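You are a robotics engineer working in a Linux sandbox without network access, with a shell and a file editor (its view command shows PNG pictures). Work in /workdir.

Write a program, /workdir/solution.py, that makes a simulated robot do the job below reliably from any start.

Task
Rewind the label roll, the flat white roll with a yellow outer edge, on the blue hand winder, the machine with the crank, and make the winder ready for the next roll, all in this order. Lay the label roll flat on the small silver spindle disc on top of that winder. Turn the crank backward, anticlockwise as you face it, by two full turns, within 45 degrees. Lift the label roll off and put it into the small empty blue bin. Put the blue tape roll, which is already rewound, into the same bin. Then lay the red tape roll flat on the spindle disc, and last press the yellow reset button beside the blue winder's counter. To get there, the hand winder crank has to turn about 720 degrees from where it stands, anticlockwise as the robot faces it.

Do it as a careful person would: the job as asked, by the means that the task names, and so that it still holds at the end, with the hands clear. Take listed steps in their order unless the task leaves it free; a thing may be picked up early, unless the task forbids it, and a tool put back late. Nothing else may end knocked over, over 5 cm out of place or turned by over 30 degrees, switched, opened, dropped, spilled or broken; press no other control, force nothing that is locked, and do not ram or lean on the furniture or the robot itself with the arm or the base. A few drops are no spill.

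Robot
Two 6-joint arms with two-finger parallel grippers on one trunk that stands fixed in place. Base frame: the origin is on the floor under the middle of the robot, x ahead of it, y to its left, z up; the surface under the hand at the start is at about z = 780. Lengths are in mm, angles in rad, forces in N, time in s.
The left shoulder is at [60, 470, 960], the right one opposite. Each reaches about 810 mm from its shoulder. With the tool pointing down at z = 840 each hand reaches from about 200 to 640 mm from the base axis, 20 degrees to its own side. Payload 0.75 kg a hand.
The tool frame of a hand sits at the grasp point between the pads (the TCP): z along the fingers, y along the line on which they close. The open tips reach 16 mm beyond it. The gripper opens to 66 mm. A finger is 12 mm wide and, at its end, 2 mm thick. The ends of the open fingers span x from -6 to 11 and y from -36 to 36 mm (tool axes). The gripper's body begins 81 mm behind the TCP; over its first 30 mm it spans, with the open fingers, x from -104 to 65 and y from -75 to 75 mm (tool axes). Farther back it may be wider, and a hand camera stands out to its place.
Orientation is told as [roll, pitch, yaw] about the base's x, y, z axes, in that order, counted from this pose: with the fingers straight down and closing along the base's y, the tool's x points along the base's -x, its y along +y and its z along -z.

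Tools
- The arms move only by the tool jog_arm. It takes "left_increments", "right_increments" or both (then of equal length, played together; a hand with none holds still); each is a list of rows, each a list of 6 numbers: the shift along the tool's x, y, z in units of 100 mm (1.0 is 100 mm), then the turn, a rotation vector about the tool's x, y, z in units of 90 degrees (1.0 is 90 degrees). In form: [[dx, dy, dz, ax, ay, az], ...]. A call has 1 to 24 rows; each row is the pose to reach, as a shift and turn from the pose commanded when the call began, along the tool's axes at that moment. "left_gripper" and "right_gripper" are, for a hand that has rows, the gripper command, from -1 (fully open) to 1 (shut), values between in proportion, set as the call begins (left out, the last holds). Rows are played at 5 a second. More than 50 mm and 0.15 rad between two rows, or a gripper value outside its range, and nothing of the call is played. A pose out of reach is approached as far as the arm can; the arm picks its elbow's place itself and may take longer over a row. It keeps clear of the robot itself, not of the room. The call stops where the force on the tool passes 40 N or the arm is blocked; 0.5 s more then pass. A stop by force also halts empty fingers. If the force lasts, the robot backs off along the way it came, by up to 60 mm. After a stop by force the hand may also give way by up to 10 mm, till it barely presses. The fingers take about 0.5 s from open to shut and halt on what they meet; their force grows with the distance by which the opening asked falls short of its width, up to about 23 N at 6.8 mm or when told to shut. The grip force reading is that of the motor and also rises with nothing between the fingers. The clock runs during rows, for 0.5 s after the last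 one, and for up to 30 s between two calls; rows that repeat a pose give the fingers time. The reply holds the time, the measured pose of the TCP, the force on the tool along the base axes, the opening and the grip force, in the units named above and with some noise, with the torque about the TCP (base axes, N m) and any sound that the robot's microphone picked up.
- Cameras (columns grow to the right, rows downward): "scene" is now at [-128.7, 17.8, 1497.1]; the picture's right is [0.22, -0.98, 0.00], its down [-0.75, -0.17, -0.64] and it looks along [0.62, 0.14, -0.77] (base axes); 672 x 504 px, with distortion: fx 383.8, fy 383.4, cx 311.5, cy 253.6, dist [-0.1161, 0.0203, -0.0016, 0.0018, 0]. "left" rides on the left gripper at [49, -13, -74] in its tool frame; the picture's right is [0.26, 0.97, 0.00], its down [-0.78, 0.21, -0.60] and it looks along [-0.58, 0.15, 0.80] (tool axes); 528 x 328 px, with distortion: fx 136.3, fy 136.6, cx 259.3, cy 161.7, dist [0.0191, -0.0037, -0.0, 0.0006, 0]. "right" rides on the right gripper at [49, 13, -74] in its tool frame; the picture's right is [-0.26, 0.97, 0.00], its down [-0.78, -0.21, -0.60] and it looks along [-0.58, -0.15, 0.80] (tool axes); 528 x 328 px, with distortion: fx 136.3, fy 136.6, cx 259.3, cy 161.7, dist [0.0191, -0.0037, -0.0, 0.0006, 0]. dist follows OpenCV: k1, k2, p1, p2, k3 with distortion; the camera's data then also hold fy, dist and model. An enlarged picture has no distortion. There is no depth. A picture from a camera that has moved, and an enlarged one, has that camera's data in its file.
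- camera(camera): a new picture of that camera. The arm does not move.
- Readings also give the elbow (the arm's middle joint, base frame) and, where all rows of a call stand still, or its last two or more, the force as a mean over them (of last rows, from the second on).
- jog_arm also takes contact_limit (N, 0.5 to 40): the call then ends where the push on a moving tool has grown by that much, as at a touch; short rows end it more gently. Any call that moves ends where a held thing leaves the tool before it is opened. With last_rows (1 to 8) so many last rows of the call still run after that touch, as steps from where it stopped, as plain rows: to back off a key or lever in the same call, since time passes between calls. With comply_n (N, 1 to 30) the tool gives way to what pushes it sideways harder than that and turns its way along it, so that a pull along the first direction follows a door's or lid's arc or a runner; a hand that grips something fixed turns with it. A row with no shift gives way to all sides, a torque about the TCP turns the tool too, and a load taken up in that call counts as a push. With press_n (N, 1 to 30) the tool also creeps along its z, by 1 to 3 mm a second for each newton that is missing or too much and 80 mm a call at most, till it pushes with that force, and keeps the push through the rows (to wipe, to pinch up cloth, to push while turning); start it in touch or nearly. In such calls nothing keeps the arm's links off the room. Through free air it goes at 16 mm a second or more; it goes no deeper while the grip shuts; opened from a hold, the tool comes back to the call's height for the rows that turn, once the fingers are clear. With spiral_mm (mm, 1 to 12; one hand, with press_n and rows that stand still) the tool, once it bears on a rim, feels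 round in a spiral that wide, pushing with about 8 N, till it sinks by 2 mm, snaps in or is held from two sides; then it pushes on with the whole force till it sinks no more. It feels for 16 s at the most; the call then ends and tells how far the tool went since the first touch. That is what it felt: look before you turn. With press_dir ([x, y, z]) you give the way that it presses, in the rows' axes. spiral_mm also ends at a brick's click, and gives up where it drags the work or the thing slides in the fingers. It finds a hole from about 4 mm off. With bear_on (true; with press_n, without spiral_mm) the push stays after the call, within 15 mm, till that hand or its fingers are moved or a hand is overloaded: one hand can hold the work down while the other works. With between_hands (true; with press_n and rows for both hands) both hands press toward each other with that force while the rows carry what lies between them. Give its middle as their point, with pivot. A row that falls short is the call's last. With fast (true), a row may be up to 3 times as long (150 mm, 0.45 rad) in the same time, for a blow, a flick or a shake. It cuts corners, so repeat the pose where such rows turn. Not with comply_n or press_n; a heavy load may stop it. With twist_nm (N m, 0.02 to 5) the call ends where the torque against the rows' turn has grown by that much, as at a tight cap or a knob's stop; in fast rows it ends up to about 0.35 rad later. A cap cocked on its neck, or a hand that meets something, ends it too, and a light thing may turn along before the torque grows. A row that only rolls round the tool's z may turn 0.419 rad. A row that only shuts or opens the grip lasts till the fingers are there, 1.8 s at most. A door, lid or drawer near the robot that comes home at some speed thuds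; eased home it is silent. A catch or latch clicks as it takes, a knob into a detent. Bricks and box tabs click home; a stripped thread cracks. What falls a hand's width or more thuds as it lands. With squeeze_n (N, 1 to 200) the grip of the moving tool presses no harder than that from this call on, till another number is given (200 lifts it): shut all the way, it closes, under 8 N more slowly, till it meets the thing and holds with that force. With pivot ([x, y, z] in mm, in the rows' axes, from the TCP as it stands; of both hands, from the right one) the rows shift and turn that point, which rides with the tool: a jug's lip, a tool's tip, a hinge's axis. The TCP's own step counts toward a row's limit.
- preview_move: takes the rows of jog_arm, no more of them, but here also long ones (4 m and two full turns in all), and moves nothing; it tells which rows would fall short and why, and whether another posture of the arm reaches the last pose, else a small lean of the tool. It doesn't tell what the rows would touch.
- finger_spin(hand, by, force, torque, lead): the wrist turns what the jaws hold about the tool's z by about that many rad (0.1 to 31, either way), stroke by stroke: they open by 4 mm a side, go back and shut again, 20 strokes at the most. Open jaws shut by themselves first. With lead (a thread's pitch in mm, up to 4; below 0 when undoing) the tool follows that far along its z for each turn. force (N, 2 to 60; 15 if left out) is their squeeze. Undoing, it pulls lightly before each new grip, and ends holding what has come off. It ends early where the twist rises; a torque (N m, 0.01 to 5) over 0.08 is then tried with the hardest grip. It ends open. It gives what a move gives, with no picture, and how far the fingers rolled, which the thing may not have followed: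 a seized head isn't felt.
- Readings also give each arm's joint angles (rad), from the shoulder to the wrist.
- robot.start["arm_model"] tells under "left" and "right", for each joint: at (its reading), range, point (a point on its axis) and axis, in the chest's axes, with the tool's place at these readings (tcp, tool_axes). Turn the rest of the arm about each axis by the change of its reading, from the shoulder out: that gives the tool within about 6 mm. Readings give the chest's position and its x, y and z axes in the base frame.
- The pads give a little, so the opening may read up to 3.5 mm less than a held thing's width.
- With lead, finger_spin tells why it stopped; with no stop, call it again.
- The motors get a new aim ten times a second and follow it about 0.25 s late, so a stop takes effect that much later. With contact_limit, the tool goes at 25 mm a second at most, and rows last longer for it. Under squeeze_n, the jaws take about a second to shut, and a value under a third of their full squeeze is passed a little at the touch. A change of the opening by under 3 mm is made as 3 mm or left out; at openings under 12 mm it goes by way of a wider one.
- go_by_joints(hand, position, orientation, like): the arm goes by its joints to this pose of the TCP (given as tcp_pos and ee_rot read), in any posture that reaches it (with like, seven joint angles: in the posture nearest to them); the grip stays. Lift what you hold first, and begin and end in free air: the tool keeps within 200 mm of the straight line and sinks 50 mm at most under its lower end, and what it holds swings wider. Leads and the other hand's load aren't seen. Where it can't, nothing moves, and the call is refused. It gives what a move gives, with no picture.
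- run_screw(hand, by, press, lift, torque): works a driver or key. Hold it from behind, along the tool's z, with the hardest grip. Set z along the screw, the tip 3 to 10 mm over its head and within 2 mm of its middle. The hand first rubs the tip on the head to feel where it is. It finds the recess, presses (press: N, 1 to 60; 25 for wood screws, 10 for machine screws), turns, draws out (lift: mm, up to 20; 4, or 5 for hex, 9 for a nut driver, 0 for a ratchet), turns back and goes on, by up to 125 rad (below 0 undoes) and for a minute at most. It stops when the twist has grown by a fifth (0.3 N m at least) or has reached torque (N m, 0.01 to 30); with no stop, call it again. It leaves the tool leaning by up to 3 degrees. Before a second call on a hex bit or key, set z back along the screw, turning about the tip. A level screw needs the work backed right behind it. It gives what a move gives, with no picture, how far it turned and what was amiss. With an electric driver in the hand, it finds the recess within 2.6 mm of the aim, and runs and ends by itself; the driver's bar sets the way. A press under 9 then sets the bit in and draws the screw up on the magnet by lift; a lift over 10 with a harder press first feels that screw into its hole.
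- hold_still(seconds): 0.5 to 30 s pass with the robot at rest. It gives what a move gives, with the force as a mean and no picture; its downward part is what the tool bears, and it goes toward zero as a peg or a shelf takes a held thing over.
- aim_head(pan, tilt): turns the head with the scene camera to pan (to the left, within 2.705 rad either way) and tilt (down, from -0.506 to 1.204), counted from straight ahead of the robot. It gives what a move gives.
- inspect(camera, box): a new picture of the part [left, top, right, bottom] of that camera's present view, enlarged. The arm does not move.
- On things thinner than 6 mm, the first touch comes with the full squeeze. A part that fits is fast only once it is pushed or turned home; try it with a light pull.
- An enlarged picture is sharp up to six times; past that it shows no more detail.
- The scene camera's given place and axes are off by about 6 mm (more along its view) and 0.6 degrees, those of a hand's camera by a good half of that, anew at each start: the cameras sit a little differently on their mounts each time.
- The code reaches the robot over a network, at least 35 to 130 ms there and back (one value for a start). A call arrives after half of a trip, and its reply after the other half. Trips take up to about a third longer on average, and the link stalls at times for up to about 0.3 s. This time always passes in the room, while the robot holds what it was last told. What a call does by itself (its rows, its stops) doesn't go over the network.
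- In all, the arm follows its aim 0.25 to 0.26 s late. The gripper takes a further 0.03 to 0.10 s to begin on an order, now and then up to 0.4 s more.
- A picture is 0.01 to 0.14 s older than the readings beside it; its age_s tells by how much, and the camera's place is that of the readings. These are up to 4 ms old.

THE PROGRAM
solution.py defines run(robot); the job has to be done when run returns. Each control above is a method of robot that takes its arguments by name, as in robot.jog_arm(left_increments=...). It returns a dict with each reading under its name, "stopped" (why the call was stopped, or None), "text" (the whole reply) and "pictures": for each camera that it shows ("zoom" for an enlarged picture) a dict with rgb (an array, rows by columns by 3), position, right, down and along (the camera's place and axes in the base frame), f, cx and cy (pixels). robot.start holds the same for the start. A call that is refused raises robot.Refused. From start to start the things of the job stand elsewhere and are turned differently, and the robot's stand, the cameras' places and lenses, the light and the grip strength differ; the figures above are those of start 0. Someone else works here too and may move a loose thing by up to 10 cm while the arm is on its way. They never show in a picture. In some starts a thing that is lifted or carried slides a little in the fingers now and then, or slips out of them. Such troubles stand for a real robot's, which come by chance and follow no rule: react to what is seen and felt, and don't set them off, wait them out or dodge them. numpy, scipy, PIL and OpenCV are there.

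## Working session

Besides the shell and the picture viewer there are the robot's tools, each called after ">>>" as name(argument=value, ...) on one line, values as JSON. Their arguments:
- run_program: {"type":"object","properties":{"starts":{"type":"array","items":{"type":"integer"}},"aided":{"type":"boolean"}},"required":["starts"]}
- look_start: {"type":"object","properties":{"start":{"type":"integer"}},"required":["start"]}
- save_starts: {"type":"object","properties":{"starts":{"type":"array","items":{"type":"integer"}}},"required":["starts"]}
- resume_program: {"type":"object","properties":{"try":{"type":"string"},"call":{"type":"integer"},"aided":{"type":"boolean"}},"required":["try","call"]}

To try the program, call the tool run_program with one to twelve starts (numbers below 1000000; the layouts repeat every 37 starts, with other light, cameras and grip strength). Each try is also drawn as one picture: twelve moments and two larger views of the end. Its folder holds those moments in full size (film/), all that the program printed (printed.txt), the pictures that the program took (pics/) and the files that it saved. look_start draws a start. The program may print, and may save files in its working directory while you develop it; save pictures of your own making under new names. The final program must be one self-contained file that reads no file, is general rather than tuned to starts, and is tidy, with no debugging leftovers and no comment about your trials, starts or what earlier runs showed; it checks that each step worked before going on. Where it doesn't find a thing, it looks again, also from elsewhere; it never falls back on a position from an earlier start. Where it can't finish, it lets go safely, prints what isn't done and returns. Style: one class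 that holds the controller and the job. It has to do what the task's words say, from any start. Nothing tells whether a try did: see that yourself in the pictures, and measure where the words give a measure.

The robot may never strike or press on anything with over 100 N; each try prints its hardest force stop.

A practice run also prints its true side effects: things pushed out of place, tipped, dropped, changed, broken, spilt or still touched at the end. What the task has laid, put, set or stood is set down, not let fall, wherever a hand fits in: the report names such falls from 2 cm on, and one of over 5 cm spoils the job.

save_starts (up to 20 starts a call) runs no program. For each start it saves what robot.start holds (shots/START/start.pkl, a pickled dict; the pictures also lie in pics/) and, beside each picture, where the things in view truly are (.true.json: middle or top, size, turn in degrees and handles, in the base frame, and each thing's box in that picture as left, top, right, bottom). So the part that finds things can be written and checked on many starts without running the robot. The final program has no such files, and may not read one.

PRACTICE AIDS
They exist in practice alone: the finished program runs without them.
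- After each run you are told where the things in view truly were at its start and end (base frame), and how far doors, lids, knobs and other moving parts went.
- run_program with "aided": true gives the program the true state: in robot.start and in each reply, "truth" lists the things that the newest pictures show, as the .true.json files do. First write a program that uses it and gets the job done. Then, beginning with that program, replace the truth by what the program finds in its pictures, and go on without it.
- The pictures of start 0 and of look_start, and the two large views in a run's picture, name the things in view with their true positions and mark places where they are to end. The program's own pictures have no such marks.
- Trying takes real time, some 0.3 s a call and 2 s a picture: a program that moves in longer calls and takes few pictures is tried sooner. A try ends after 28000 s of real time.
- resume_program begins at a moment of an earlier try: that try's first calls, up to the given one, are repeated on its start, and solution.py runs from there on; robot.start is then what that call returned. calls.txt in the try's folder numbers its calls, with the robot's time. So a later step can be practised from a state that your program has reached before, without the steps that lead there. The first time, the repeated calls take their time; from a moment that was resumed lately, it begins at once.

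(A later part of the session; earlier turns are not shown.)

```bash
cd /workdir && sed -n 860,1280p job.py
```

```text
            best = moves[score.argmax()]
            poses.append(Pose(best[:3], turn(best[3:])))
            near = np.linalg.norm(moves[:, :3] - best[:3], axis=1) < apart
            score[near & (np.cos(moves[:, 5] - best[5]) > 0.5)] = -9
        return poses

    def find_winder(self):
        shot = self.overview
        model = winder_model(shot["frame"].p - [600, 300, TABLE])
        places = grid(np.arange(400, 800, 8), np.arange(-100, 600, 8), [TABLE])
        guesses = self.sweep(shot, model, places, np.arange(-24, 25, 8) * DEG, 2)
        doubt = np.array([8, 8, 0, 0, 0, 4 * DEG])
        pose, score = max((self.locate(shot, self.build_winder, guess, doubt) for guess in guesses),
                          key=lambda fit: fit[1].sum())
        close = self.zoom(to_base(pose, grid((-100, 220), (-260, 80), (0, 200))))
        doubt = np.array([8, 8, 8, DEG, DEG, DEG])
        for scale in (1.0, 0.7, 0.4):
            fits = [self.locate(close, self.build_winder, pose, scale * doubt) for _ in range(2)]
            pose, score = max(fits, key=lambda fit: fit[1][0])
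        if score[0] < 0.4 or score[1] < 0.4:
            return None
        pixels = self.project(close, to_base(pose, grid(*BARE_PANEL)))
        self.white = np.median(self.sample(close["rgb"], pixels[None])[0], 0) + 10
        return self.level_scene_camera(close["frame"], pose)

    def level_scene_camera(self, frame, seen):
        """Corrects the scene camera by the winder, which stands on the table; gives its pose."""
        R = align(seen.R[:, 2], Z)
        error = Pose(frame.p - R @ frame.p, R)
        error = raised(error, TABLE - to_base(error, seen.p)[2])
        self.mount["scene"] = compose(self.mount["scene"], inverse(frame), error, frame)
        self.face(self.pan)
        return compose(error, seen)

    def find_bin(self, shot):
        places = to_base(self.winder, grid(*(np.arange(a, b, 10) for a, b in BENCH), [0]))
        blue = cv2.GaussianBlur(shot["colours"][BLUE], (0, 0), shot["f"] / 25)
        blue = self.sample(blue, self.project(shot, places + 35 * Z)[None])[0]
        places = places[np.argsort(-blue)[:500]]
        guesses = self.sweep(shot, bin_rim(), places, np.arange(0, 360, 8) * DEG, 3)
        doubt = np.array([7, 7, 0, 0, 0, 4 * DEG])
        fits = [self.locate(shot, self.build_bin, guess, doubt) for guess in guesses]
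        first = max(fits, key=lambda fit: fit[1].prod())[0]
        turned = [compose(first, Pose(x * X, about(Z, np.pi))) for x in (-30, 0, 30)]
        fits += [self.locate(shot, self.build_bin, guess, doubt) for guess in turned]
        pose, score = max(fits, key=lambda fit: fit[1] @ [1, 0.3])
        return pose if score[0] > 0.35 and score[1] > 0.4 else None

    def in_bin(self, p):
        x, y, z = np.moveaxis(to_local(self.bin, p), -1, 0)
        return (-96 < x) & (x < 90) & (np.abs(y) < 62) & (z < BIN_HEIGHT)

    def resting_places(self, roll):
        """Where the middle of a roll may be when it lies flat: bench, bin, winder and disc."""
        bench = to_base(self.winder, grid(*(np.arange(a, b, 6) for a, b in BENCH), [0]))
        bench = bench[clearance(bench + 10 * Z, [box(self.winder, *HOUSING)]) > 30]
        bench[self.in_bin(bench), 2] += BIN_FLOOR
        top = grid(*(np.arange(a, b, 5) for a, b in HOUSING[:2]), [HOUSING[2][1] + 1])
        top[np.linalg.norm((top - DISC)[:, :2], axis=1) < DISC_RADIUS + roll.radius, 2] = DISC[2]
        places = np.vstack([bench, to_base(self.winder, top)]) + Z * roll.height / 2
        taken = [solid._replace(bore=0.0) for solid in self.roll_solids()]
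        return places[clearance(places, taken + [box(self.winder, *b) for b in KEEP_OUT]) > 10]

    def find_roll(self, shot, name, places, doubt, guesses=(), count=4):
        """The best pose of a roll near one of these places or guesses, and how well it fits."""
        build = self.roll_builder(name)
        middle = Pose(places.mean(0), np.eye(3))
        model, solids = build(middle, shot["frame"].p)
        model = Model(*(rows[~self.hidden(shot, rows[:, :3], solids)] for rows in model))
        model = placed(model, inverse(middle))
        guesses = [*guesses, *self.sweep(shot, model, places, count=count)]
        fits = [self.locate(shot, build, guess, doubt, self.screens()) for guess in guesses]
        fits.sort(key=lambda fit: -fit[1].prod())
        pose, score = fits[0]
        if score[0] < 0.7:
            starts = [raised(fit[0], 3) for fit in (fits[0], fits[0], fits[1])]
            for _ in range(2):
                fits = [self.locate(shot, build, at, LEANING, self.screens()) for at in starts]
                leant = max(fits, key=lambda fit: fit[1].prod())
                starts = [leant[0]] * 2
                if leant[1].prod() > score.prod() + 0.1 and leant[1][0] > 0.5:
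                    pose, score = leant
        return pose, score[0] * (score[1] > 0.3)

    def screens(self):
        """What a roll can be hidden behind."""
        return self.winder_solids(self.winder) + bin_solids(self.bin)

    def hidden_share(self, name, pose):
        """How much of a roll at this pose the scene camera cannot see."""
        rim = to_base(pose, circle(np.zeros(3), ROLLS[name].radius, 24)[:, :3])
        return self.hidden(self.overview, rim, self.screens()).mean()

    def find_litter(self, shot):
        """Small loose things on the bench, seen by their thin dark lines."""
        xs, ys = np.arange(BENCH[0][0] - 10, -10, 2.0), np.arange(*BENCH[1], 2.0)
        places = to_base(self.winder, grid(xs, ys, [4]))
        tone = shot["tone"][..., 1:].mean(2)
        lines = cv2.morphologyEx(tone, cv2.MORPH_BLACKHAT, np.ones((7, 7), np.uint8))
        lines = self.sample(lines, self.project(shot, places).reshape(len(xs), len(ys), 2))
        for straight in ((1, 60), (60, 1)):  # the bench's edge and seam
            wide = cv2.dilate(lines, np.ones((3, 3), np.uint8))
            lines *= cv2.morphologyEx(wide, cv2.MORPH_OPEN, np.ones(straight, np.uint8)) < 0.025
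        marked = np.flatnonzero(lines > 0.035)
        solids = [s._replace(half=s.half + 8, bore=None) for s in self.solids()]
        marked = marked[~self.hidden(shot, places[marked], solids)]
        image = np.zeros(lines.shape, np.uint8)
        image.flat[marked] = 1
        image = cv2.dilate(image, np.ones((5, 5), np.uint8))
        _, _, stats, middles = cv2.connectedComponentsWithStats(image)
        middles = middles[(stats[:, 2:4].min(1) > 12) & (stats[:, 2:4].max(1) < 45)]
        feet = to_base(self.winder, np.c_[xs[0] + 2 * middles[:, 1], ys[0] + 2 * middles[:, 0],
                                          np.zeros(len(middles))])
        return [tube(foot, foot + 9 * Z, 26) for foot in feet]

    def face(self, pan):
        self.reply = self.robot.aim_head(pan=pan, tilt=0.8)
        self.overview = self.picture("scene")

    def first_found(self, find):
        """Looks from one place after another till find(picture) gives something."""
        for pan in (self.pan - 0.5, self.pan + 0.5):
            self.face(pan)
            found = find(self.overview)
            self.face(self.pan)
            if found:
                return found
        for hand, x, y in LOOKOUTS:
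            if not self.holds(hand):
                self.set_gap(hand, FULL_GAP)
                self.travel(hand, compose(self.winder, Pose(np.array([x, y, 190.0]), FINGERS_DOWN)))
                found = find(self.picture(hand))
                self.park(hand)
                if found:
                    return found
        return None

    def survey(self):
        """Parks the hands and finds the bin, the rolls and the litter anew."""
        for hand in HANDS:
            self.park(hand)
            # A thing that was moved may have misled the hand.
            self.shift[hand] = self.usual_shift + capped(self.shift[hand] - self.usual_shift, 18)
            self.twist[hand] = turn(capped(turn_of(self.twist[hand]), 7 * DEG))
        if self.surveyed is self.reply:
            return
        shot = self.zoom(to_base(self.winder, grid((BENCH[0][0], 230), (-640, 130), (0, 60))))
        found = self.find_bin(shot) or self.first_found(self.find_bin)
        if found is None:
            raise Retry("the bin is not in sight")
        known = {name: compose(found, inverse(self.bin), pose) if self.in_bin(pose.p) else pose
                 for name, pose in self.rolls.items()}
        self.bin, self.rolls = found, {}
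        for name, roll in ROLLS.items():
            if self.load and self.load.name == name:
                continue
            last = [known[name]] if name in known else []
            pose, merit = self.find_roll(shot, name, self.resting_places(roll), LYING, last)
            screened = last and (self.in_bin(last[0].p) or self.hidden_share(name, last[0]) > 0.3)
            if merit > (0.6 if screened else 0.5):
                self.rolls[name] = pose
            elif screened:
                self.rolls[name] = last[0]
        self.litter = []
        self.litter = self.find_litter(shot)
        self.surveyed = self.reply

    def seek(self, name):
        """Looks from other places for a roll that the survey has missed."""
        def find(shot):
            pose, merit = self.find_roll(shot, name, self.resting_places(ROLLS[name]), 2 * LYING)
            edge_on = abs(unit(shot["frame"].p - pose.p) @ pose.R[:, 2]) < 0.3  # fits any line
            return pose if merit > 0.5 and not edge_on else None

        pose = self.first_found(find)
        if pose is None:
            raise Retry(f"the {name} is not in sight")
        self.rolls[name] = pose
        self.litter = [bit for bit in self.litter
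                       if np.linalg.norm(bit.p - pose.p) > ROLLS[name].radius + 15]

    def lies(self, name, goal):
        """Whether a roll is known to lie in the bin, or flat on the disc."""
        pose = self.rolls.get(name)
        if pose is None or goal == "bin":
            return pose is not None and self.in_bin(pose.p)
        offset = to_local(self.winder, pose.p) - DISC - Z * ROLLS[name].height / 2
        return np.linalg.norm(offset[:2]) < 15 and abs(offset[2]) < 8 and lean_of(pose) < 10 * DEG

    # ------------------------------------------------------------------- the hands' own sight

    def calibrate_camera(self, hand):
        """Learns from the open fingers in its picture how a hand's camera is mounted."""
        self.set_gap(hand, FULL_GAP)
        shot, tool = self.picture(hand), self.pose(hand)
        shot["mask"][:] = 1
        model = finger_model(self.gap(hand))
        seen, score = self.locate(shot, lambda pose, eye: (placed(model, pose), []), tool,
                                  np.array([4, 4, 4] + [0.4 * DEG] * 3))
        if score[0] > 0.6:
            self.mount[hand] = compose(inverse(seen), tool, self.mount[hand])

    def correct(self, hand, seen, known):
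        """A thing at known showed at seen: the hand is out by as much."""
        true, read = compose(known, inverse(seen), self.pose(hand)), self.reading(hand)
        self.shift[hand], self.twist[hand] = true.p - read.p, read.R.T @ true.R

    def load_solids(self, hand):
        if not self.holds(hand):
            return []
        solid = roll_solid(ROLLS[self.load.name], compose(self.pose(hand), inverse(self.load.grip)))
        return [solid._replace(half=solid.half + 3, bore=0.0)]

    def look(self, hand):
        """A picture from a hand's camera; it also measures how a held roll hangs in the fingers."""
        shot, tool = self.picture(hand), self.pose(hand)
        if not self.holds(hand):
            return shot
        _, name, before = self.load

        def fit(grip, doubt):
            view = dict(shot, frame=compose(grip, inverse(tool), shot["frame"]))
            seen, score = self.locate(view, self.roll_builder(name), ORIGIN, doubt)
            return compose(inverse(seen), grip), score[0] * (score[1] > 0.3)

        grip, merit = fit(before, HELD)
        if merit < 0.6:
            fits = [fit(wall_grip(ROLLS[name], tilt * DEG, np.sign(before.p[1])), 1.5 * HELD)
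                    for tilt in range(-20, 56, 15)]
            fits.append(fit(max(fits, key=lambda rival: rival[1])[0], HELD))
            grip, merit = max([(grip, merit), *fits], key=lambda rival: rival[1])
        if merit > 0.45:
            self.load = Load(hand, name, grip)
            if grip.R[2] @ before.R[2] < np.cos(22 * DEG):
                raise Retry(f"the {name} has swung round in the fingers")
        return shot

    def sight(self, shot, hand, build, pose, doubt, wide=True):
        """Where a large thing shows in a hand's picture, and how well it fits there."""
        others = self.load_solids(hand) + self.roll_solids()
        pivot = Pose(self.pose(hand).p, np.eye(3))  # the hand's errors turn about the hand
        offset = compose(inverse(pivot), pose)
        seen, score = self.locate(shot, lambda at, eye: build(compose(at, offset), eye), pivot,
                                  doubt, others, wide)
        return compose(seen, offset), score[0]

    def surprise(self, hand, seen, known, doubt):
        """The hand's error that would explain a sighting, in parts of the doubt."""
        error, p = compose(known, inverse(seen)), self.pose(hand).p
        return np.r_[to_base(error, p) - p, turn_of(error.R)] / doubt

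    def sight_well(self, hand, shot, build, known, doubt, rivals=()):
        """Corrects a hand by a large thing at a known place, unless that has been moved."""
        def merit(fit):
            squares = self.surprise(hand, fit[0], known, doubt) ** 2
            return fit[1] - PRIOR * (min(squares[:2].sum(), 16) + squares[2:].sum())

        fits = [self.sight(shot, hand, build, rival, doubt) for rival in rivals]
        for scales in ((0.7, 1, 1, 1.6), (1, 1, 1.3, 1.3, 1.6, 1.6, 2, 2)):
            fits += [self.sight(shot, hand, build, known, scale * doubt) for scale in scales]
            seen, score = max(fits, key=merit)
            if score > 0.55:
                break
        if score < 0.4 or np.abs(self.surprise(hand, seen, known, doubt)).max() > 4.5:
            raise Retry(f"the {hand} camera does not show what it should")
        self.correct(hand, seen, known)

    def still_there(self, hand, build, pose):
        """Whether a large thing shows where it just has; if so it trims the hand's place."""
        seen, score = self.sight(self.look(hand), hand, build, pose, NEAR / 2, wide=False)
        if score > 0.35:
            self.correct(hand, seen, pose)
        return score > 0.35

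    def vantage(self, hand, shot, hover, build, pose):
        """The tool's pose near hover from which a large thing best tells where the tool is."""
        steps = np.arange(-90, 91, 30)
        offsets = grid(steps, steps, (0, 40))
        views = Pose(hover.p + offsets, np.tile(hover.R, (len(offsets), 1, 1)))
        cost = 0.1 * self.costs(hand, views, self.outline(hand), self.solids(), 0 * Z)
        cost += 0.012 * np.linalg.norm(offsets, axis=1) + self.whim(len(cost))
        weight = np.diag((1.5 * FAR) ** -2.0)
        for i, p in enumerate(views.p):
            into_shot = compose(self.pose(hand), inverse(Pose(p, hover.R)))
            model, solids = build(compose(into_shot, pose), shot["frame"].p)
            edges = self.visible(shot, model, solids + self.load_solids(hand)).edges
            J = self.slopes(shot, edges, to_base(into_shot, hover.p))[2] / (2 * EDGE_DOUBT)
            cost[i] += np.sqrt(np.trace(np.linalg.inv(J.T @ J + weight)[:3, :3]))
        return Pose(views.p[cost.argmin()], hover.R)

    def expect_winder(self):
        """At the winder the left hand will be out by about as much as it was there before."""
        self.shift["left"], self.twist["left"] = self.error_at_winder

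    def sight_winder(self, hand, doubt):
        build = partial(self.build_winder, crank=self.crank)
        self.sight_well(hand, self.look(hand), build, self.winder, doubt)

    def sight_bin(self, hand, doubt):
        """The bin may have been moved, so rival places for it are tried too."""
        shot, steps = self.look(hand), np.arange(-110, 111, 7)
        rim = placed(bin_rim()._replace(probes=np.zeros((0, 4))), self.bin._replace(p=0))
        places, yaws = self.bin.p + grid(steps, steps, [0]), np.arange(-24, 25, 6) * DEG
        rivals = [Pose(p, R @ self.bin.R) for p, R in self.sweep(shot, rim, places, yaws, 3, 25)]
        self.sight_well(hand, shot, self.build_bin, self.bin, doubt, rivals)

    def sight_crank(self, hand):
        """Finds the hand's place and the crank's angle together; gives the angle's change."""
        shot, fits, expected = self.look(hand), [], self.crank
        for doubt, span in ((NEAR, 10), (NEAR, 40), (FAR, 20)):
            angle = expected
            for offsets in (range(-span, span + 1, 10), (-5, 5), (-2.5, 2.5)):
                for crank in angle + np.array(offsets) * DEG:
                    build = partial(self.build_winder, crank=crank)
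                    fits.append((crank, *self.sight(shot, hand, build, self.winder, doubt)))
                angle, seen, score = max(fits, key=lambda fit: fit[2])
            if score > 0.62:
                break
        if score < 0.45:
            raise Retry("the crank is not where it should be")
        self.crank = angle
        self.correct(hand, seen, self.winder)
        return angle - expected

    def see_roll(self, hand, name, span):
        """Where a roll shows in a hand's camera, up to about span from its known place."""
        known, steps = self.rolls[name], np.arange(-span, span + 1, 5)
        places = known.p + grid(steps, steps, (-12, 0, 12))
        doubt = np.array([5, 5, 5, 3 * DEG, 3 * DEG, 0])
        seen, merit = self.find_roll(self.picture(hand), name, places, doubt, [known], 2)
        if merit < 0.4:
            del self.rolls[name]
            raise Retry(f"the {name} is not where it was")
        return Pose(seen.p, align(known.R[:, 2], seen.R[:, 2]) @ known.R)

    def sight_roll(self, hand, name, span):
        """Small differences are the hand's own errors; beyond them the roll has moved or leans."""
        known, seen = self.rolls[name], self.see_roll(hand, name, span)
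        offset = (seen.p - known.p) * [1, 1, 0]
        moved = offset - capped(offset, 18)
        leans = lean_of(known) > 6 * DEG or lean_of(seen) > 11 * DEG
        self.rolls[name] = Pose(known.p + moved, seen.R if leans else known.R)
        self.correct(hand, seen, self.rolls[name])
        if np.linalg.norm(moved) > 20:
            raise Retry(f"the {name} has been moved")

    # ------------------------------------------------------------------------------ planning

    def whim(self, count):
        """Random costs that grow with the setbacks, so that a failed way gives way to others."""
        return min(self.setbacks, 6) ** 1.5 / 3 * self.random.random(count)

    def costs(self, hand, poses, points, solids, way_in):
        """What speaks against each of many tool poses: reach, wrist and nearness to things."""
        cost = self.whim(len(poses.p))
        for p in (poses.p, poses.p + way_in):
            q, reach = self.joints(hand, self.as_read(hand, Pose(p, poses.R)))
            cost += (excess(reach, LONG_REACH - 15, 18) + excess(reach, 575, 7)
                     + excess(reach, REACH - 5, 2) + excess(-reach, -260, 20)
                     + excess(-q[:, 4], -0.55, 0.25) + excess(-q[:, 4], -0.28, 0.02)
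                     + excess(q[:, 4], 1.9, 0.05) + excess(np.abs(q[:, 3]), 0.5, 0.8)
                     + excess(np.abs(q[:, 3]), 1.4, 0.05) + excess(np.abs(q[:, 5]), 0.6, 1.2)
                     + excess(np.abs(q[:, 5]), 2.3, 0.05))
        fair = np.flatnonzero(cost < TOO_COSTLY)
        if len(fair):
            cloud = spread(Pose(poses.p[fair], poses.R[fair]), points)
            wanted = 6 + np.clip(-points[:, 2] / 6, 0, 14)  # more room away from the fingertips
            room = np.minimum(clearance(cloud, solids, 20), cloud[..., 2] - TABLE + 2)
            lack = ((wanted - room) / wanted).max(1)
            cost[fair] += excess(lack, 0, 0.4) + excess(lack, 0.85, 0.04)
        return cost

    def best_yaw(self, hand, grip, place, gap, solids):
        """The least cost of a grip on a roll at this place, and the roll's frame for it."""
        frames = Pose(place.p, place.R @ about(Z, YAWS))
        height = DESCENTS["bin" if self.in_bin(place.p) else "bench"][0]
        cost = self.costs(hand, compose(frames, grip), hand_points(gap), solids, height * Z)
        return cost.min(), Pose(place.p, frames.R[cost.argmin()])

    def tilt_cost(self, place, tilt):
        """A hand that is tilted far sees little of the bin under it."""
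        return (tilt / 0.8) ** 2 + excess(tilt, 25 * DEG, 8 * DEG) * self.in_bin(place.p)

    def grip_costs(self, name, place):
        roll, gap, solids = ROLLS[name], open_gap(ROLLS[name]), self.solids(name, place)
        return np.array([self.best_yaw(hand, wall_grip(roll, tilt, side), place, gap, solids)[0]
                         + self.tilt_cost(place, tilt) for hand, tilt, side in GRIPS])

    def goal_places(self, name, goal):
        """Where a roll may be laid. In the bin the first goes to the back, the second beside it."""
        roll = ROLLS[name]
        if goal == "disc":
            return [Pose(to_base(self.winder, DISC + Z * roll.height / 2), np.eye(3))]
        inside = [(to_local(self.bin, pose.p), ROLLS[n].radius) for n, pose in self.rolls.items()
                  if n != name and self.in_bin(pose.p)]
        back, side = roll.radius - 94, 60 - roll.radius
        xs = np.arange(back, 83 - roll.radius, 2)
        spots = grid(xs, (-side, side), [BIN_FLOOR + roll.height / 2])
        room = np.full(len(spots), 4.0)
        for p, radius in inside:
            room = np.minimum(room, np.hypot(*(spots - p).T[:2]) - radius - roll.radius)
        good = spots[room > room.max() - 1.5]
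        rearmost = [good[good[:, 1] == y][0] for y in np.unique(good[:, 1])]
        return [Pose(to_base(self.bin, spot), np.eye(3)) for spot in rearmost]

    def relay_places(self, name):
        """Free places on the bench, where one hand can leave a roll for another grip."""
        roll = ROLLS[name]
        spots = grid(np.arange(BENCH[0][0] + 85, 200, 10), np.arange(-500, 60, 10), [0])
        spots = to_base(self.winder, spots)
        columns = spots[:, None] + np.outer([5, 35, 66], Z)
        room = clearance(columns, self.solids(but=name), 130).min(1)
        far = np.max([np.linalg.norm(spots - self.shoulder[hand], axis=1) for hand in HANDS], 0)
        score = np.minimum(room - roll.radius, 50) - 0.25 * far
        score[room < roll.radius + 12] = -np.inf
        places = []
        while len(places) < 10 and np.isfinite(score.max()):
            best = score.argmax()
            place = Pose(spots[best] + Z * roll.height / 2, np.eye(3))
            places.append((place, excess(roll.radius + 35 - room[best], 0, 8)
                           + 20 * self.hidden_share(name, place)))
```

```bash
cd /workdir && sed -n 1280,1700p job.py
```

```text
                           + 20 * self.hidden_share(name, place)))
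            score[np.linalg.norm(spots - spots[best], axis=1) < 45] = -np.inf
        return places

    def destinations(self, name, goal):
        """Each place to take a roll to: its kind, pose, the cost after it and its grips' costs."""
        options = [(goal, place, 0.0, self.grip_costs(name, place))
                   for place in self.goal_places(name, goal)]
        direct = np.min([option[3] for option in options], 0)
        if not self.load and (direct + self.grip_costs(name, self.rolls[name])).min() < RELAY_COST:
            return options
        relay = RELAY_COST * (1 + self.relays ** 2)
        for place, cramped in self.relay_places(name):
            if self.load or np.linalg.norm(place.p - self.rolls[name].p) > 30:
                costs = self.grip_costs(name, place)
                options.append(("bench", place, relay + cramped + (costs + direct).min(), costs))
        return options

    # -------------------------------------------------------------------------- moving a roll

    def pick(self, name, options):
        roll = ROLLS[name]
        onward = np.min([after + costs for _, _, after, costs in options], 0)
        total = self.grip_costs(name, self.rolls[name]) + onward + self.whim(len(GRIPS))
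        if total.min() > 2 * TOO_COSTLY:
            raise Retry(f"there is no way to take the {name}")
        hand, tilt, side = GRIPS[total.argmin()]
        grip = wall_grip(roll, tilt, side)
        solids = self.solids(name, self.rolls[name])
        self.rolls[name] = self.best_yaw(hand, grip, self.rolls[name], open_gap(roll), solids)[1]
        self.set_gap(hand, open_gap(roll))

        def above(height):
            return compose(self.rolls[name], raised(grip, height))

        self.travel(hand, above(HOVER + 10))
        for span, height in ((110, roll.depth + 14), (30, 0)):
            self.sight_roll(hand, name, span)
            self.move(hand, above(roll.depth + 14), within=2.5)
            self.move(hand, above(height), step=6, within=2.5)
        self.set_gap(hand, 0)
        lifted = self.within_reach(hand, raised(above(0), HOVER))
        del self.rolls[name]
        if not 6 < self.gap(hand) < roll.radius - roll.hole + 7:
            self.set_gap(hand, open_gap(roll))
            raise Retry(f"the grip missed the {name}")
        self.load, self.fumbles = Load(hand, name, grip), 0
        self.move(hand, lifted, step=10)

    def draw_nearer(self, hand, name):
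        """Drags a roll that lies too far off for a grip, with the shut fingertips in its hole."""
        roll, place = ROLLS[name], self.rolls[name].p
        out = unit((place - self.shoulder[hand]) * [1, 1, 0])
        angles = np.arange(-45, 46, 15) * DEG
        ways = -DRAG_LENGTH * about(Z, angles) @ out
        tracks = place + ways[:, None] * np.linspace(0.3, 1, 5)[:, None]
        room = clearance(tracks, self.solids(but=name), roll.radius + 15).min(1)
        way = ways[np.argmax(room - 5 * np.abs(angles))]

        def hook(height, tilt=DRAG_TILTS[0]):
            R = tool_axes(np.arctan2(out[1], out[0]), tilt)
            tips = self.rolls[name].p - 10 * out + (roll.height / 2 + height) * Z
            return self.within_reach(hand, Pose(tips - R @ TIP, R), REACH - 5)

        self.set_gap(hand, open_gap(roll))
        self.travel(hand, hook(HOVER))
        self.sight_roll(hand, name, 110)
        self.move(hand, hook(16))
        self.sight_roll(hand, name, 30)
        if (self.rolls[name].p - to_base(hook(-11), TIP)) @ out > roll.radius - 4:
            raise Retry(f"the {name} is out of reach")
        self.set_gap(hand, 0)
        self.move(hand, hook(-11), step=5)
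        self.rolls[name] = Pose(self.rolls[name].p + way, np.eye(3))
        self.move(hand, hook(-9, DRAG_TILTS[1]), step=8)
        self.move(hand, hook(HOVER, DRAG_TILTS[1]), step=8)

    def plan_put(self, options):
        """The best of these places for the held roll: its kind, its middle and the roll's frame."""
        hand, name, grip = self.load
        roll, plans = ROLLS[name], []
        for kind, place, after, _ in options:
            solids = self.solids(work=place)
            for lean in np.array([0, -5, 5, -10, 10]) * DEG:
                leant = compose(Pose(Z * roll.radius * abs(lean), about(Y, lean)), grip)
                cost, frame = self.best_yaw(hand, leant, place, open_gap(roll) - 6, solids)
                cost += self.tilt_cost(place, lean_of(leant)) + (lean / 0.1) ** 2
                plans.append((cost + after, kind, frame, lean))
        cost, kind, frame, lean = min(plans, key=lambda plan: plan[0])
        if cost > 4 * TOO_COSTLY:
            raise Retry(f"there is no way to lay the {name} down")
        aside = 3.0 * np.sign(grip.p[1]) * (kind == "disc")  # keeps the inner finger off the pin
        offset = np.array([0, aside, roll.radius * abs(lean)])
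        return kind, frame.p, compose(frame, Pose(offset, about(Y, lean)))

    def way_into_bin(self, hand, tool):
        """The level offset from a pose in the bin at which hand and load best pass the rim."""
        steps = np.arange(-24, 25, 4)
        offsets = grid(steps, steps, [0]) @ self.bin.R.T
        points = np.vstack([to_base(raised(tool, z), self.outline(hand)) for z in (62, 38)])
        room = clearance(points + offsets[:, None], bin_solids(self.bin, THICK_WALL), 16).min(1)
        reach = self.reach_for(hand, Pose(tool.p + offsets + 74 * Z, tool.R))
        cost = excess(reach, REACH - 8, 3) + 0.1 * np.linalg.norm(offsets, axis=1) - room
        return offsets[cost.argmin()]

    def put(self, options):
        """Takes the held roll to the best of these places and sets it down there."""
        hand, name, _ = self.load
        if options[0][0] == "disc" and hand == "left":
            self.expect_winder()
        shot = self.look(hand)
        kind, place, frame = self.plan_put(options)
        high, middle, low = DESCENTS[kind]
        entry = self.way_into_bin(hand, compose(frame, self.load.grip)) if kind == "bin" else 0

        def above(height, aside=entry):
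            return compose(Pose(frame.p + aside + height * Z, frame.R), self.load.grip)

        if kind == "bench":
            self.travel(hand, self.within_reach(hand, above(high)))
            self.look(hand)
        else:
            build, pose, sight = {"disc": (self.build_winder, self.winder, self.sight_winder),
                                  "bin": (self.build_bin, self.bin, self.sight_bin)}[kind]
            hover = self.within_reach(hand, above(high))
            self.travel(hand, self.vantage(hand, shot, hover, build, pose))
            sight(hand, FAR)
            self.move(hand, self.within_reach(hand, above(high)))
            self.move(hand, above(middle), step=8, within=2.5)
            if not self.still_there(hand, build, pose):
                sight(hand, FAR)
        self.move(hand, above(middle), step=8, within=2.5)
        if kind == "bin":
            if self.push(hand, above(middle), -Z, middle - low, 6.0, 12.0) < middle - low - 12:
                raise Retry(f"the {name} catches on the bin's rim")
            self.move(hand, above(low, aside=0), step=5, free=False)
        else:
            self.move(hand, above(low), step=8, within=2.5)
        sunk = self.push(hand, above(low, aside=0), -Z, low + 32, 4.0, 7.0, low - 6, 14.0)
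        if not -22 < low - sunk < (35 if kind == "bin" else 14):
            raise Retry(f"the {name} does not come to rest where it should")
        self.relays += kind == "bench"
        self.release(place)

    def push(self, hand, start, direction, length, stride, lag, least=-np.inf, early_lag=np.inf):
        """Feels along a line till the tool trails by lag, and relaxes; gives how far it got.

        Short of the least distance, where no touch is due yet, the tool has to trail by early_lag.
        After a click it goes on by one stride only.
        """
        got, clicks = 0.0, self.clicks
        for distance in np.arange(stride, length + 0.1, stride):
            clicked = self.clicks > clicks
            try:
                self.move(hand, Pose(start.p + distance * direction, start.R), step=60, free=False)
            except Retry:
                if self.load and self.gap(hand) < 4:
                    raise
                return max(got, (self.pose(hand).p - start.p) @ direction)
            got = (self.pose(hand).p - start.p) @ direction
            if clicked or distance - got > (lag if got >= least else early_lag):
                break
        self.relax(hand)
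        return got

    def relax(self, hand):
        """Takes the load off the arm without moving it."""
        self.follow(hand, self.joints_now(hand), 60, free=False)

    def release(self, place):
        hand, name, grip = self.load
        x, y, _ = compose(self.pose(hand), inverse(grip)).p
        self.set_gap(hand, self.gap(hand) + 14)
        self.load = None
        self.rolls[name] = Pose(np.array([x, y, place[2]]), np.eye(3))
        self.move_by(hand, 20 * Z, step=6)
        self.move(hand, self.within_reach(hand, raised(self.pose(hand), HOVER - 15)))

    def withdraw(self):
        """Takes both hands back from where a step went wrong."""
        self.surveyed, self.fumbles = None, self.fumbles + 1
        if self.load and self.gap(self.load.hand) < 4:
            self.load = None
        for hand in HANDS:
            pose = self.pose(hand)
            room = clearance(to_base(pose, hand_points(0)), self.solids()).min()
            if room < 25 or pose.p[2] < TABLE + 50:
                if not self.holds(hand):
                    self.set_gap(hand, max(self.gap(hand), 36))
                way = Z if self.holds(hand) else unit(Z * 0.5 - pose.R[:, 2])
                self.move(hand, self.within_reach(hand, Pose(pose.p + 40 * way, pose.R)), step=8)

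    def bring(self, name, goal):
        """One leg of a roll's way to the disc or the bin; true if it is there already."""
        self.survey()
        if self.load and (self.load.name != name or self.fumbles > 3):
            self.set_aside()
            return False
        if not self.load and name not in self.rolls:
            self.seek(name)
        if self.lies(name, goal):
            return True
        if not self.load and self.rolls[name].p[2] < TABLE + 20:
            ranges = {h: np.hypot(*(self.as_read(h, self.rolls[name]).p - self.shoulder[h])[:2])
                      for h in HANDS}
            if min(ranges.values()) > GRIP_RANGE:
                self.draw_nearer(min(ranges, key=ranges.get), name)
                return False
        options = self.destinations(name, goal)
        if not self.load:
            self.pick(name, options)
        self.put(options)
        return False

    def set_aside(self):
        """Lays the held roll on a free part of the bench."""
        places = self.relay_places(self.load.name)
        self.put([("bench", place, cost, None) for place, cost in places])

    # ---------------------------------------------------------------------- crank and button

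    def crank_pose(self, angle, lean, back=0.0):
        """The tool on the crank's handle, leaning sideways about it, or drawn back from it."""
        R = self.winder.R @ about(X, lean) @ tool_axes(0.0, CRANK_TILT)
        p = to_base(self.winder, handle_place(angle) + CRANK_GRIP * X)
        return Pose(p - (3 + back) * R[..., 2], R)

    def look_at_crank(self):
        """Reads the crank's angle in the scene camera, within half a turn of what it was."""
        self.park("left")
        shot = self.zoom(to_base(self.winder, grid((-100, 0), (-80, 80), (10, 160))))
        eye = to_local(self.winder, shot["frame"].p)
        angles = self.crank + np.arange(-180, 180) * DEG
        scores = [self.match(shot, placed(crank_model(angle, eye), self.winder), self.winder.p,
                             np.zeros((1, 6)))[0] @ [1, 0.3] for angle in angles]
        if max(scores) < 0.45:
            raise Retry("the crank is not in sight")
        self.crank = angles[np.argmax(scores)]

    def plan_stroke(self, hand):
        """The angle to turn the crank to with the next grip, and the hand's lean at its start."""
        to_go = self.crank_goal - self.crank
        lengths = np.sign(to_go) * np.minimum(np.arange(30, 76, 15) * DEG, abs(to_go))
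        lengths, leans = grid(lengths, np.arange(-20, 61, 5) * DEG).T
        solids, outline, costs = self.solids(but="crank"), hand_points(CRANK_GAP), []
        for turned in np.outer(np.linspace(0, 1, 7), lengths):
            poses = self.crank_pose(self.crank + turned, leans - turned)
            costs.append(self.costs(hand, poses, outline, solids, -CRANK_BACK * poses.R[..., 2]))
        best = np.argmin(np.max(costs, 0) + np.mean(costs, 0) - np.abs(lengths) / (12 * DEG))
        return self.crank + lengths[best], leans[best]

    def sweep_handle(self, hand, angles, leans, back, **options):
        poses = self.crank_pose(np.linspace(*angles, 13), np.linspace(*leans, 13), back)
        self.follow(hand, self.joints_for(hand, poses)[1:], **options)

    def stroke(self, hand, end, lean):
        """Turns the held crank, giving way to where its circle is felt to run."""
        angles, shift = np.linspace(self.crank, end, 4), self.shift[hand]
        leans = lean + self.crank - angles
        for i in range(3):
            self.crank = angles[i + 1]
            self.sweep_handle(hand, angles[i:i + 2], leans[i:i + 2], 0, step=13, free=False)
            error = self.pose(hand).p - self.crank_pose(self.crank, leans[i + 1]).p
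            along = self.winder.R @ [0, np.cos(self.crank), -np.sin(self.crank)]
            self.shift[hand] = self.shift[hand] - error + along * (error @ along)
        self.shift[hand] = shift
        self.relax(hand)

    def wind(self):
        """Turns the crank toward its goal; true if it is there already.

        The handle is fixed to its crank, so the hand turns with it and grips anew for each stroke.
        """
        hand, goal, lean = "left", self.crank_goal, None
        if not self.bring("label roll", "disc"):
            return False
        self.look_at_crank()
        if abs(goal - self.crank) < 12 * DEG:
            return True
        self.set_gap(hand, CRANK_GAP)
        self.expect_winder()
        for _ in range(24):
            if abs(goal - self.crank) < 8 * DEG:
                break
            last_lean, (end, lean) = lean, self.plan_stroke(hand)
            if last_lean is None:
                self.travel(hand, self.crank_pose(self.crank, lean, 60))
                self.sight_winder(hand, FAR)
                self.move(hand, self.crank_pose(self.crank, lean, CRANK_BACK))
            else:
                self.sweep_handle(hand, [self.crank] * 2, (last_lean, lean), CRANK_BACK, step=20)
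            if abs(self.sight_crank(hand)) > 14 * DEG:
                continue
            self.move(hand, self.crank_pose(self.crank, lean), step=8, within=3)
            self.set_gap(hand, 0)
            if not 10 < self.gap(hand) < 26:
                raise Retry("the grip missed the crank's handle")
            start = self.crank
            self.stroke(hand, end, lean)
            lean -= end - start
            self.set_gap(hand, CRANK_GAP)
            self.move_by(hand, -CRANK_BACK * self.pose(hand).R[:, 2], step=10)
        self.move_by(hand, -20 * self.pose(hand).R[:, 2])
        return False

    def press_reset(self):
        """Presses the button with the shut fingertips, till it is heard to click."""
        hand, inward = "left", self.winder.R[:, 0]
        self.expect_winder()
        stances = grid(np.arange(-40, 21, 10), (55, 62, 69, 76)) * DEG
        R = np.array([self.winder.R @ tool_axes(yaw, tilt) for yaw, tilt in stances])
        p = to_base(self.winder, BUTTON + Z) - R @ NOSE
        cost = sum(self.costs(hand, Pose(p - back * inward, R), hand_points(gap), self.solids(),
                              -30 * inward) for back, gap in ((10, 0), (35, FULL_GAP)))
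        best = np.argmin(cost + 8 * (1 - R[:, :, 2] @ inward))

        def before_button(distance, height=0.0):
            return Pose(p[best] - distance * inward + height * Z, R[best])

        self.set_gap(hand, FULL_GAP)
        self.travel(hand, before_button(60, 30))
        self.sight_winder(hand, FAR)
        self.move(hand, before_button(25), step=10, within=3)
        self.sight_winder(hand, NEAR)
        self.set_gap(hand, 0)
        self.move(hand, before_button(8), step=8, within=2)
        clicks = self.clicks
        self.push(hand, before_button(8), inward, 8 + BUTTON_TRAVEL + 9, 2.5, 4.0, 11.0)
        self.move(hand, before_button(50), step=10)
        if self.clicks == clicks:
            raise Retry("the reset button did not click")
        return True

    # ------------------------------------------------------------------------------- the job

    def get_ready(self):
        """Clears the view, finds the winder and learns the errors of the hands."""
        for hand in HANDS:
            self.restate_aim(hand, self.reading(hand))
            self.park(hand)
            self.calibrate_camera(hand)
        for self.pan in (0.12, 0.5, -0.3):
            self.face(self.pan)
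            self.winder = self.find_winder()
            if self.winder:
                break
        else:
            raise Retry("the winder is not in sight")
        self.look_at_crank()
        self.crank_goal = self.crank + 4 * np.pi
        self.survey()
        lookout = Pose(np.array([-150.0, -40, 190]), tool_axes(-0.15, 30 * DEG))
        self.travel("left", compose(self.winder, lookout))
        self.sight_winder("left", 1.7 * FAR)
        self.error_at_winder = self.shift["left"], self.twist["left"]
        self.usual_shift = 0.6 * self.shift["left"]  # the scene camera's share of that error
        self.shift["right"] = self.usual_shift
        return True

    def all_in_place(self):
        """True if all rolls are where they are to end; else one of them is moved on."""
        return all(self.bring(name, goal) for name, goal in END_PLACES.items())

    def finish(self):
        return self.all_in_place() and self.press_reset() and self.all_in_place()

    def persist(self, step, tries=20):
        """Repeats a step, with a new look each time, till it reports that it is done."""
        troubled, self.setbacks, self.relays = False, 0, 0
        for _ in range(tries):
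            try:
                if troubled:
                    troubled = False
                    self.withdraw()
                if step():
                    return True
            except (Retry, self.robot.Refused, ValueError, LookupError, cv2.error) as why:
                troubled, self.setbacks = True, self.setbacks + 1
                print(f"A step went wrong: {why}")
        return False

    def let_go(self):
        """Lays down what is held and takes the hands clear."""
        self.withdraw()
        if self.load:
            self.set_aside()
        for hand in HANDS:
            self.set_gap(hand, FULL_GAP)
            self.park(hand)
        return True

    def run(self):
        def moving(name, goal):
            return f"take the {name} to the {goal}", partial(self.bring, name, goal)

        steps = [("find the winder and the bin", self.get_ready),
                 moving("label roll", "disc"),
                 ("turn the crank back by two turns", self.wind),
                 moving("label roll", "bin"),
                 moving("blue tape roll", "bin"),
                 moving("red tape roll", "disc"),
                 ("press the reset button", self.finish)]
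        while steps and self.persist(steps[0][1]):
            steps.pop(0)
        if steps:
            self.persist(self.let_go, tries=4)
            print("Not done: " + "; ".join(title for title, _ in steps) + ".")
        else:
            print("The job is done.")


def run(robot):
    WinderJob(robot).run()
```

```bash
cd /workdir && cat dbg.py | head -120; ls runs | tail -30; cat lg.py
```

```text
"""dev wrapper: logs to log.txt, overlays to ov/, raw shots to shots.pkl"""
import os,sys,time,pickle,traceback,json
import numpy as np,cv2
import job
from job import *
np.set_printoptions(precision=1,suppress=True,linewidth=220)
def f(a,n=1): return '['+' '.join(f'{v:.{n}f}' for v in np.ravel(a))+']'
class Spy:
    def __init__(s,r,o): s._r=r; s._o=o; s.start=r.start; s.Refused=r.Refused; s.n=0; s.truth={}
    def __getattr__(s,k):
        fn=getattr(s._r,k)
        def g(**kw):
            s.n+=1; r=fn(**kw)
            for t in r.get('truth') or []:
                if t['name'].startswith('hand winder') and 'now' in t: s.truth[t['name']]=t['now']
            snd=[l for l in r.get('text','').split('\n') if any(w in l for w in('sound','heard','click','thud'))]
            if snd or r.get('stopped'): s._o.log('REPLY',k,str(snd)[:150],(r.get('stopped') or '')[:80])
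            s.last=r; return r
        return g
class Dbg(WinderJob):
    def __init__(s,robot):
        s.out=open('log.txt','w'); s.k=0; os.makedirs('ov',exist_ok=True); os.makedirs('raw',exist_ok=True); s.t0=time.process_time(); s.ov=None; s.depth=0
        super().__init__(Spy(robot,s))
    def log(s,*a): print(f"c{s.robot.n} t{s.reply.get('t',0):.0f}",' '*s.depth,*a,file=s.out,flush=True)
    def flush(s):
        if s.ov is not None: cv2.imwrite(f'ov/{s.k:03d}.jpg',s.ov)
    def picture(s,camera,region=None):
        s.flush(); sh=super().picture(camera,region); s.k+=1; sh['k']=s.k; sh['cam']=camera
        s.ov=cv2.resize(sh['rgb'][...,::-1],None,fx=2,fy=2,interpolation=cv2.INTER_CUBIC)
        if camera in HANDS:
            cs,_=cv2.findContours((sh['mask']<.5).astype(np.uint8),cv2.RETR_LIST,cv2.CHAIN_APPROX_SIMPLE); cv2.drawContours(s.ov,[c*2 for c in cs],-1,(0,128,255),1)
        cv2.putText(s.ov,str(s.k),(5,30),0,1,(0,255,255),2)
        st={k:getattr(s,k) for k in('reply','aim','shift','twist','mount','load','winder','bin','crank','rolls','litter','shoulder','white','trim','pan','crank_goal','usual_shift','error_at_winder','setbacks')}
        st['reply']={k:v for k,v in st['reply'].items() if k not in('pictures','text')}
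        raw={k:v for k,v in sh.items() if k not in('rgb','tone','edges','colours','mask')}
        raw['png']=cv2.imencode('.png',sh['rgb'])[1]; raw['mask']=cv2.imencode('.png',sh['mask'].astype(np.uint8))[1]
        pickle.dump((raw,st,s.robot.last.get('truth')),open(f'raw/{s.k:03d}.pkl','wb'))
        return sh
    def locate(s,shot,build,pose,doubt,others=(),wide=True):
        p,sc=super().locate(shot,build,pose,doubt,others,wide)
        s.fits=getattr(s,'fits',[])+[(p,sc,shot,build,others)]
        return p,sc
    def correct(s,h,seen,known):
        a=s.pose(h); super().correct(h,seen,known); b=s.pose(h)
        s.log('corr',h[0],f(b.p-a.p),f(turn_of(b.R@a.R.T)/DEG),'shift',f(s.shift[h]),'tw',f(turn_of(s.twist[h])/DEG))
    def move(s,h,goal,step=15.,within=None,free=True):
        n=s.robot.n; super().move(h,goal,step,within,free); p=s.pose(h)
        s.log('move',h[0],f(goal.p,0),'err',f(p.p-goal.p),f'{np.linalg.norm(turn_of(p.R@goal.R.T))/DEG:.1f}d','n',s.robot.n-n,'F',f(s.reply[h+'_ft_force'],0))
    def sweep_handle(s,h,angles,leans,back,**k):
        super().sweep_handle(h,angles,leans,back,**k)
        if not back: s.log('sweep',f(np.array(angles)/DEG,0),'lean',f(np.array(leans)/DEG,0),'err',f(s.pose(h).p-s.crank_pose(angles[1],leans[1]).p),'F',f(s.reply[h+'_ft_force'],0),'q',f(s.reply[h+'_joint angles'][4:],2))
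    def travel(s,h,goal):
        super().travel(h,goal); p=s.pose(h); q,r=s.joints(h,s.reading(h))
        s.log('travel',h[0],f(goal.p,0),'err',f(p.p-goal.p),f'tilt {np.arccos(-goal.R[2,2])/DEG:.0f} q',f(q,2),f'r{r:.0f} trim',f(s.trim[h]*1000,0))
    def set_gap(s,h,g):
        super().set_gap(h,g); s.log('gap',h[0],f'{g:.0f} ->',s.gap(h))
    def look(s,h):
        if not s.holds(h): return super().look(h)
        a=s.load.grip; s.fits=[]; r=super().look(h); b=s.load.grip
        s.drawbest(); s.fits=[x for x in s.fits]; d=compose(a,inverse(b)); s.log('load #%d'%s.k,f(s.fits[-1][1],2),'d',f(d.p),f(turn_of(d.R)/DEG),'grip',f(b.p),'gap',s.gap(s.load.hand)); s.fits=[]; return r
    def draw(s,shot,build,p,others=(),col=(0,255,0)):
        m,so=build(p,shot['frame'].p); m=s.visible(shot,m,[*so,*others])
        for q in s.project(shot,m.edges[:,:3]): cv2.circle(s.ov,tuple(((q+.5)*2).astype(int)),1,col,-1)
    def drawbest(s):
        if s.fits:
            p,sc,shot,build,others=max(s.fits,key=lambda x:x[1][0] if x[2]['cam']!='scene' and len(s.fits)!=3 else x[1].prod())
            if shot['k']==s.k: s.draw(shot,build,p,others,(0,255,0) if sc[0]>.45 else (255,0,255))
    def find_litter(s,shot):
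        L=super().find_litter(shot)
        for t in L:
            for q in s.project(shot,circle(t.p,26,16)[:,:3]): cv2.circle(s.ov,tuple(((q+.5)*2).astype(int)),2,(0,0,255),-1)
        return L
def wrap(name,post=None,pre=None):
    def g(s,*a,**k):
        if pre: s.log(name,pre(s,*a))
        s.fits=[]; s.depth+=bool(pre)
        try: r=getattr(super(Dbg,s),name)(*a,**k)
        except Exception as e:
            s.drawbest(); s.log(name,'#%d'%s.k,'EXC',repr(e)[:160],[f(x[1],2) for x in s.fits[-6:]]); raise
        finally: s.depth-=bool(pre)
        if post: s.drawbest(); s.log(name,'#%d'%s.k,post(s,r,*a))
        return r
    setattr(Dbg,name,g)
P=lambda p:'None' if p is None else f(p.p,0)+f(turn_of(p.R)/DEG,0)
best=lambda s:[f(x[1],2) for x in sorted(s.fits,key=lambda x:-x[1].prod())[:3]]
wrap('find_roll',lambda s,r,sh,n,*a:f'{n} {P(r[0])} {r[1]:.2f} {best(s)}')
wrap('find_bin',lambda s,r,*a:f'{P(r)} {best(s)}')
wrap('find_winder',lambda s,r,*a:f'{P(r)} {f(s.fits[-1][1],2)}')
cr=lambda s,r,*a:f'{s.crank/DEG:.0f} truth {s.robot.truth.get("hand winder crank")} {f([x[1][0] for x in s.fits],2)}'
wrap('look_at_crank',cr); wrap('sight_crank',cr)
wrap('sight_well',lambda s,r,*a:f([x[1][0] for x in s.fits],2))
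wrap('still_there',lambda s,r,*a:f([x[1][0] for x in s.fits],2))
wrap('vantage',lambda s,r,h,sh,hov,*a:f(r.p-hov.p,0))
wrap('stroke',lambda s,r,h,*a:f'shift {f(s.shift[h])} F {f(s.reply[h+"_ft_force"],0)}')
wrap('calibrate_camera',lambda s,r,h:f'{f(s.mount[h].p)} {f(s.fits[-1][1],2)}')
wrap('push',lambda s,r,*a:f'got {r:.1f} of {a[3]:.0f} truth {s.robot.truth}')
wrap('destinations',lambda s,r,*a:' '.join(f'{k}{f(p.p[:2],0)}{af:.0f}+{c[:len(c)//2].min():.0f}/{c[len(c)//2:].min():.0f}' for k,p,af,c in r))
for n in('draw_nearer','bring','pick','put','wind','press_reset','withdraw','seek','let_go'): wrap(n,pre=lambda s,*a:' '.join(x for x in a if isinstance(x,str)))
def run(robot,fn=None):
    j=Dbg(robot)
    try: (fn or Dbg.run)(j)
    except Exception:
        j.log(traceback.format_exc()); print(traceback.format_exc()[-500:])
    j.flush(); j.log('end cpu',time.process_time()-j.t0)
021_start117
021_start118
021_start119
021_start120
021_start121
021_start122
022_start123
022_start124
022_start125
022_start126
022_start127
022_start128
022_start129
022_start130
022_start131
022_start132
022_start133
022_start134
023_start135
023_start136
023_start137
023_start138
023_start139
023_start140
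023_start141
023_start142
023_start143
023_start144
023_start145
023_start146
import sys,re,glob
# lg.py run start from to [pattern-to-drop]
L=open(glob.glob(f'/workdir/runs/{sys.argv[1]}_start{sys.argv[2]}/log.txt')[0]).read().split('\n')
a,b=int(sys.argv[3]),int(sys.argv[4]); drop=sys.argv[5] if len(sys.argv)>5 else 'NOTHING'
for l in L:
    m=re.match(r'c(\d+) ',l)
    if m and a<=int(m[1])<=b and not re.search(drop,l):
        l=re.sub(r" \['\[.*","",l); l=re.sub(r' t\d+ +',' ',l); l=re.sub(r' truth \{.*','',l); print(l[:150])
```

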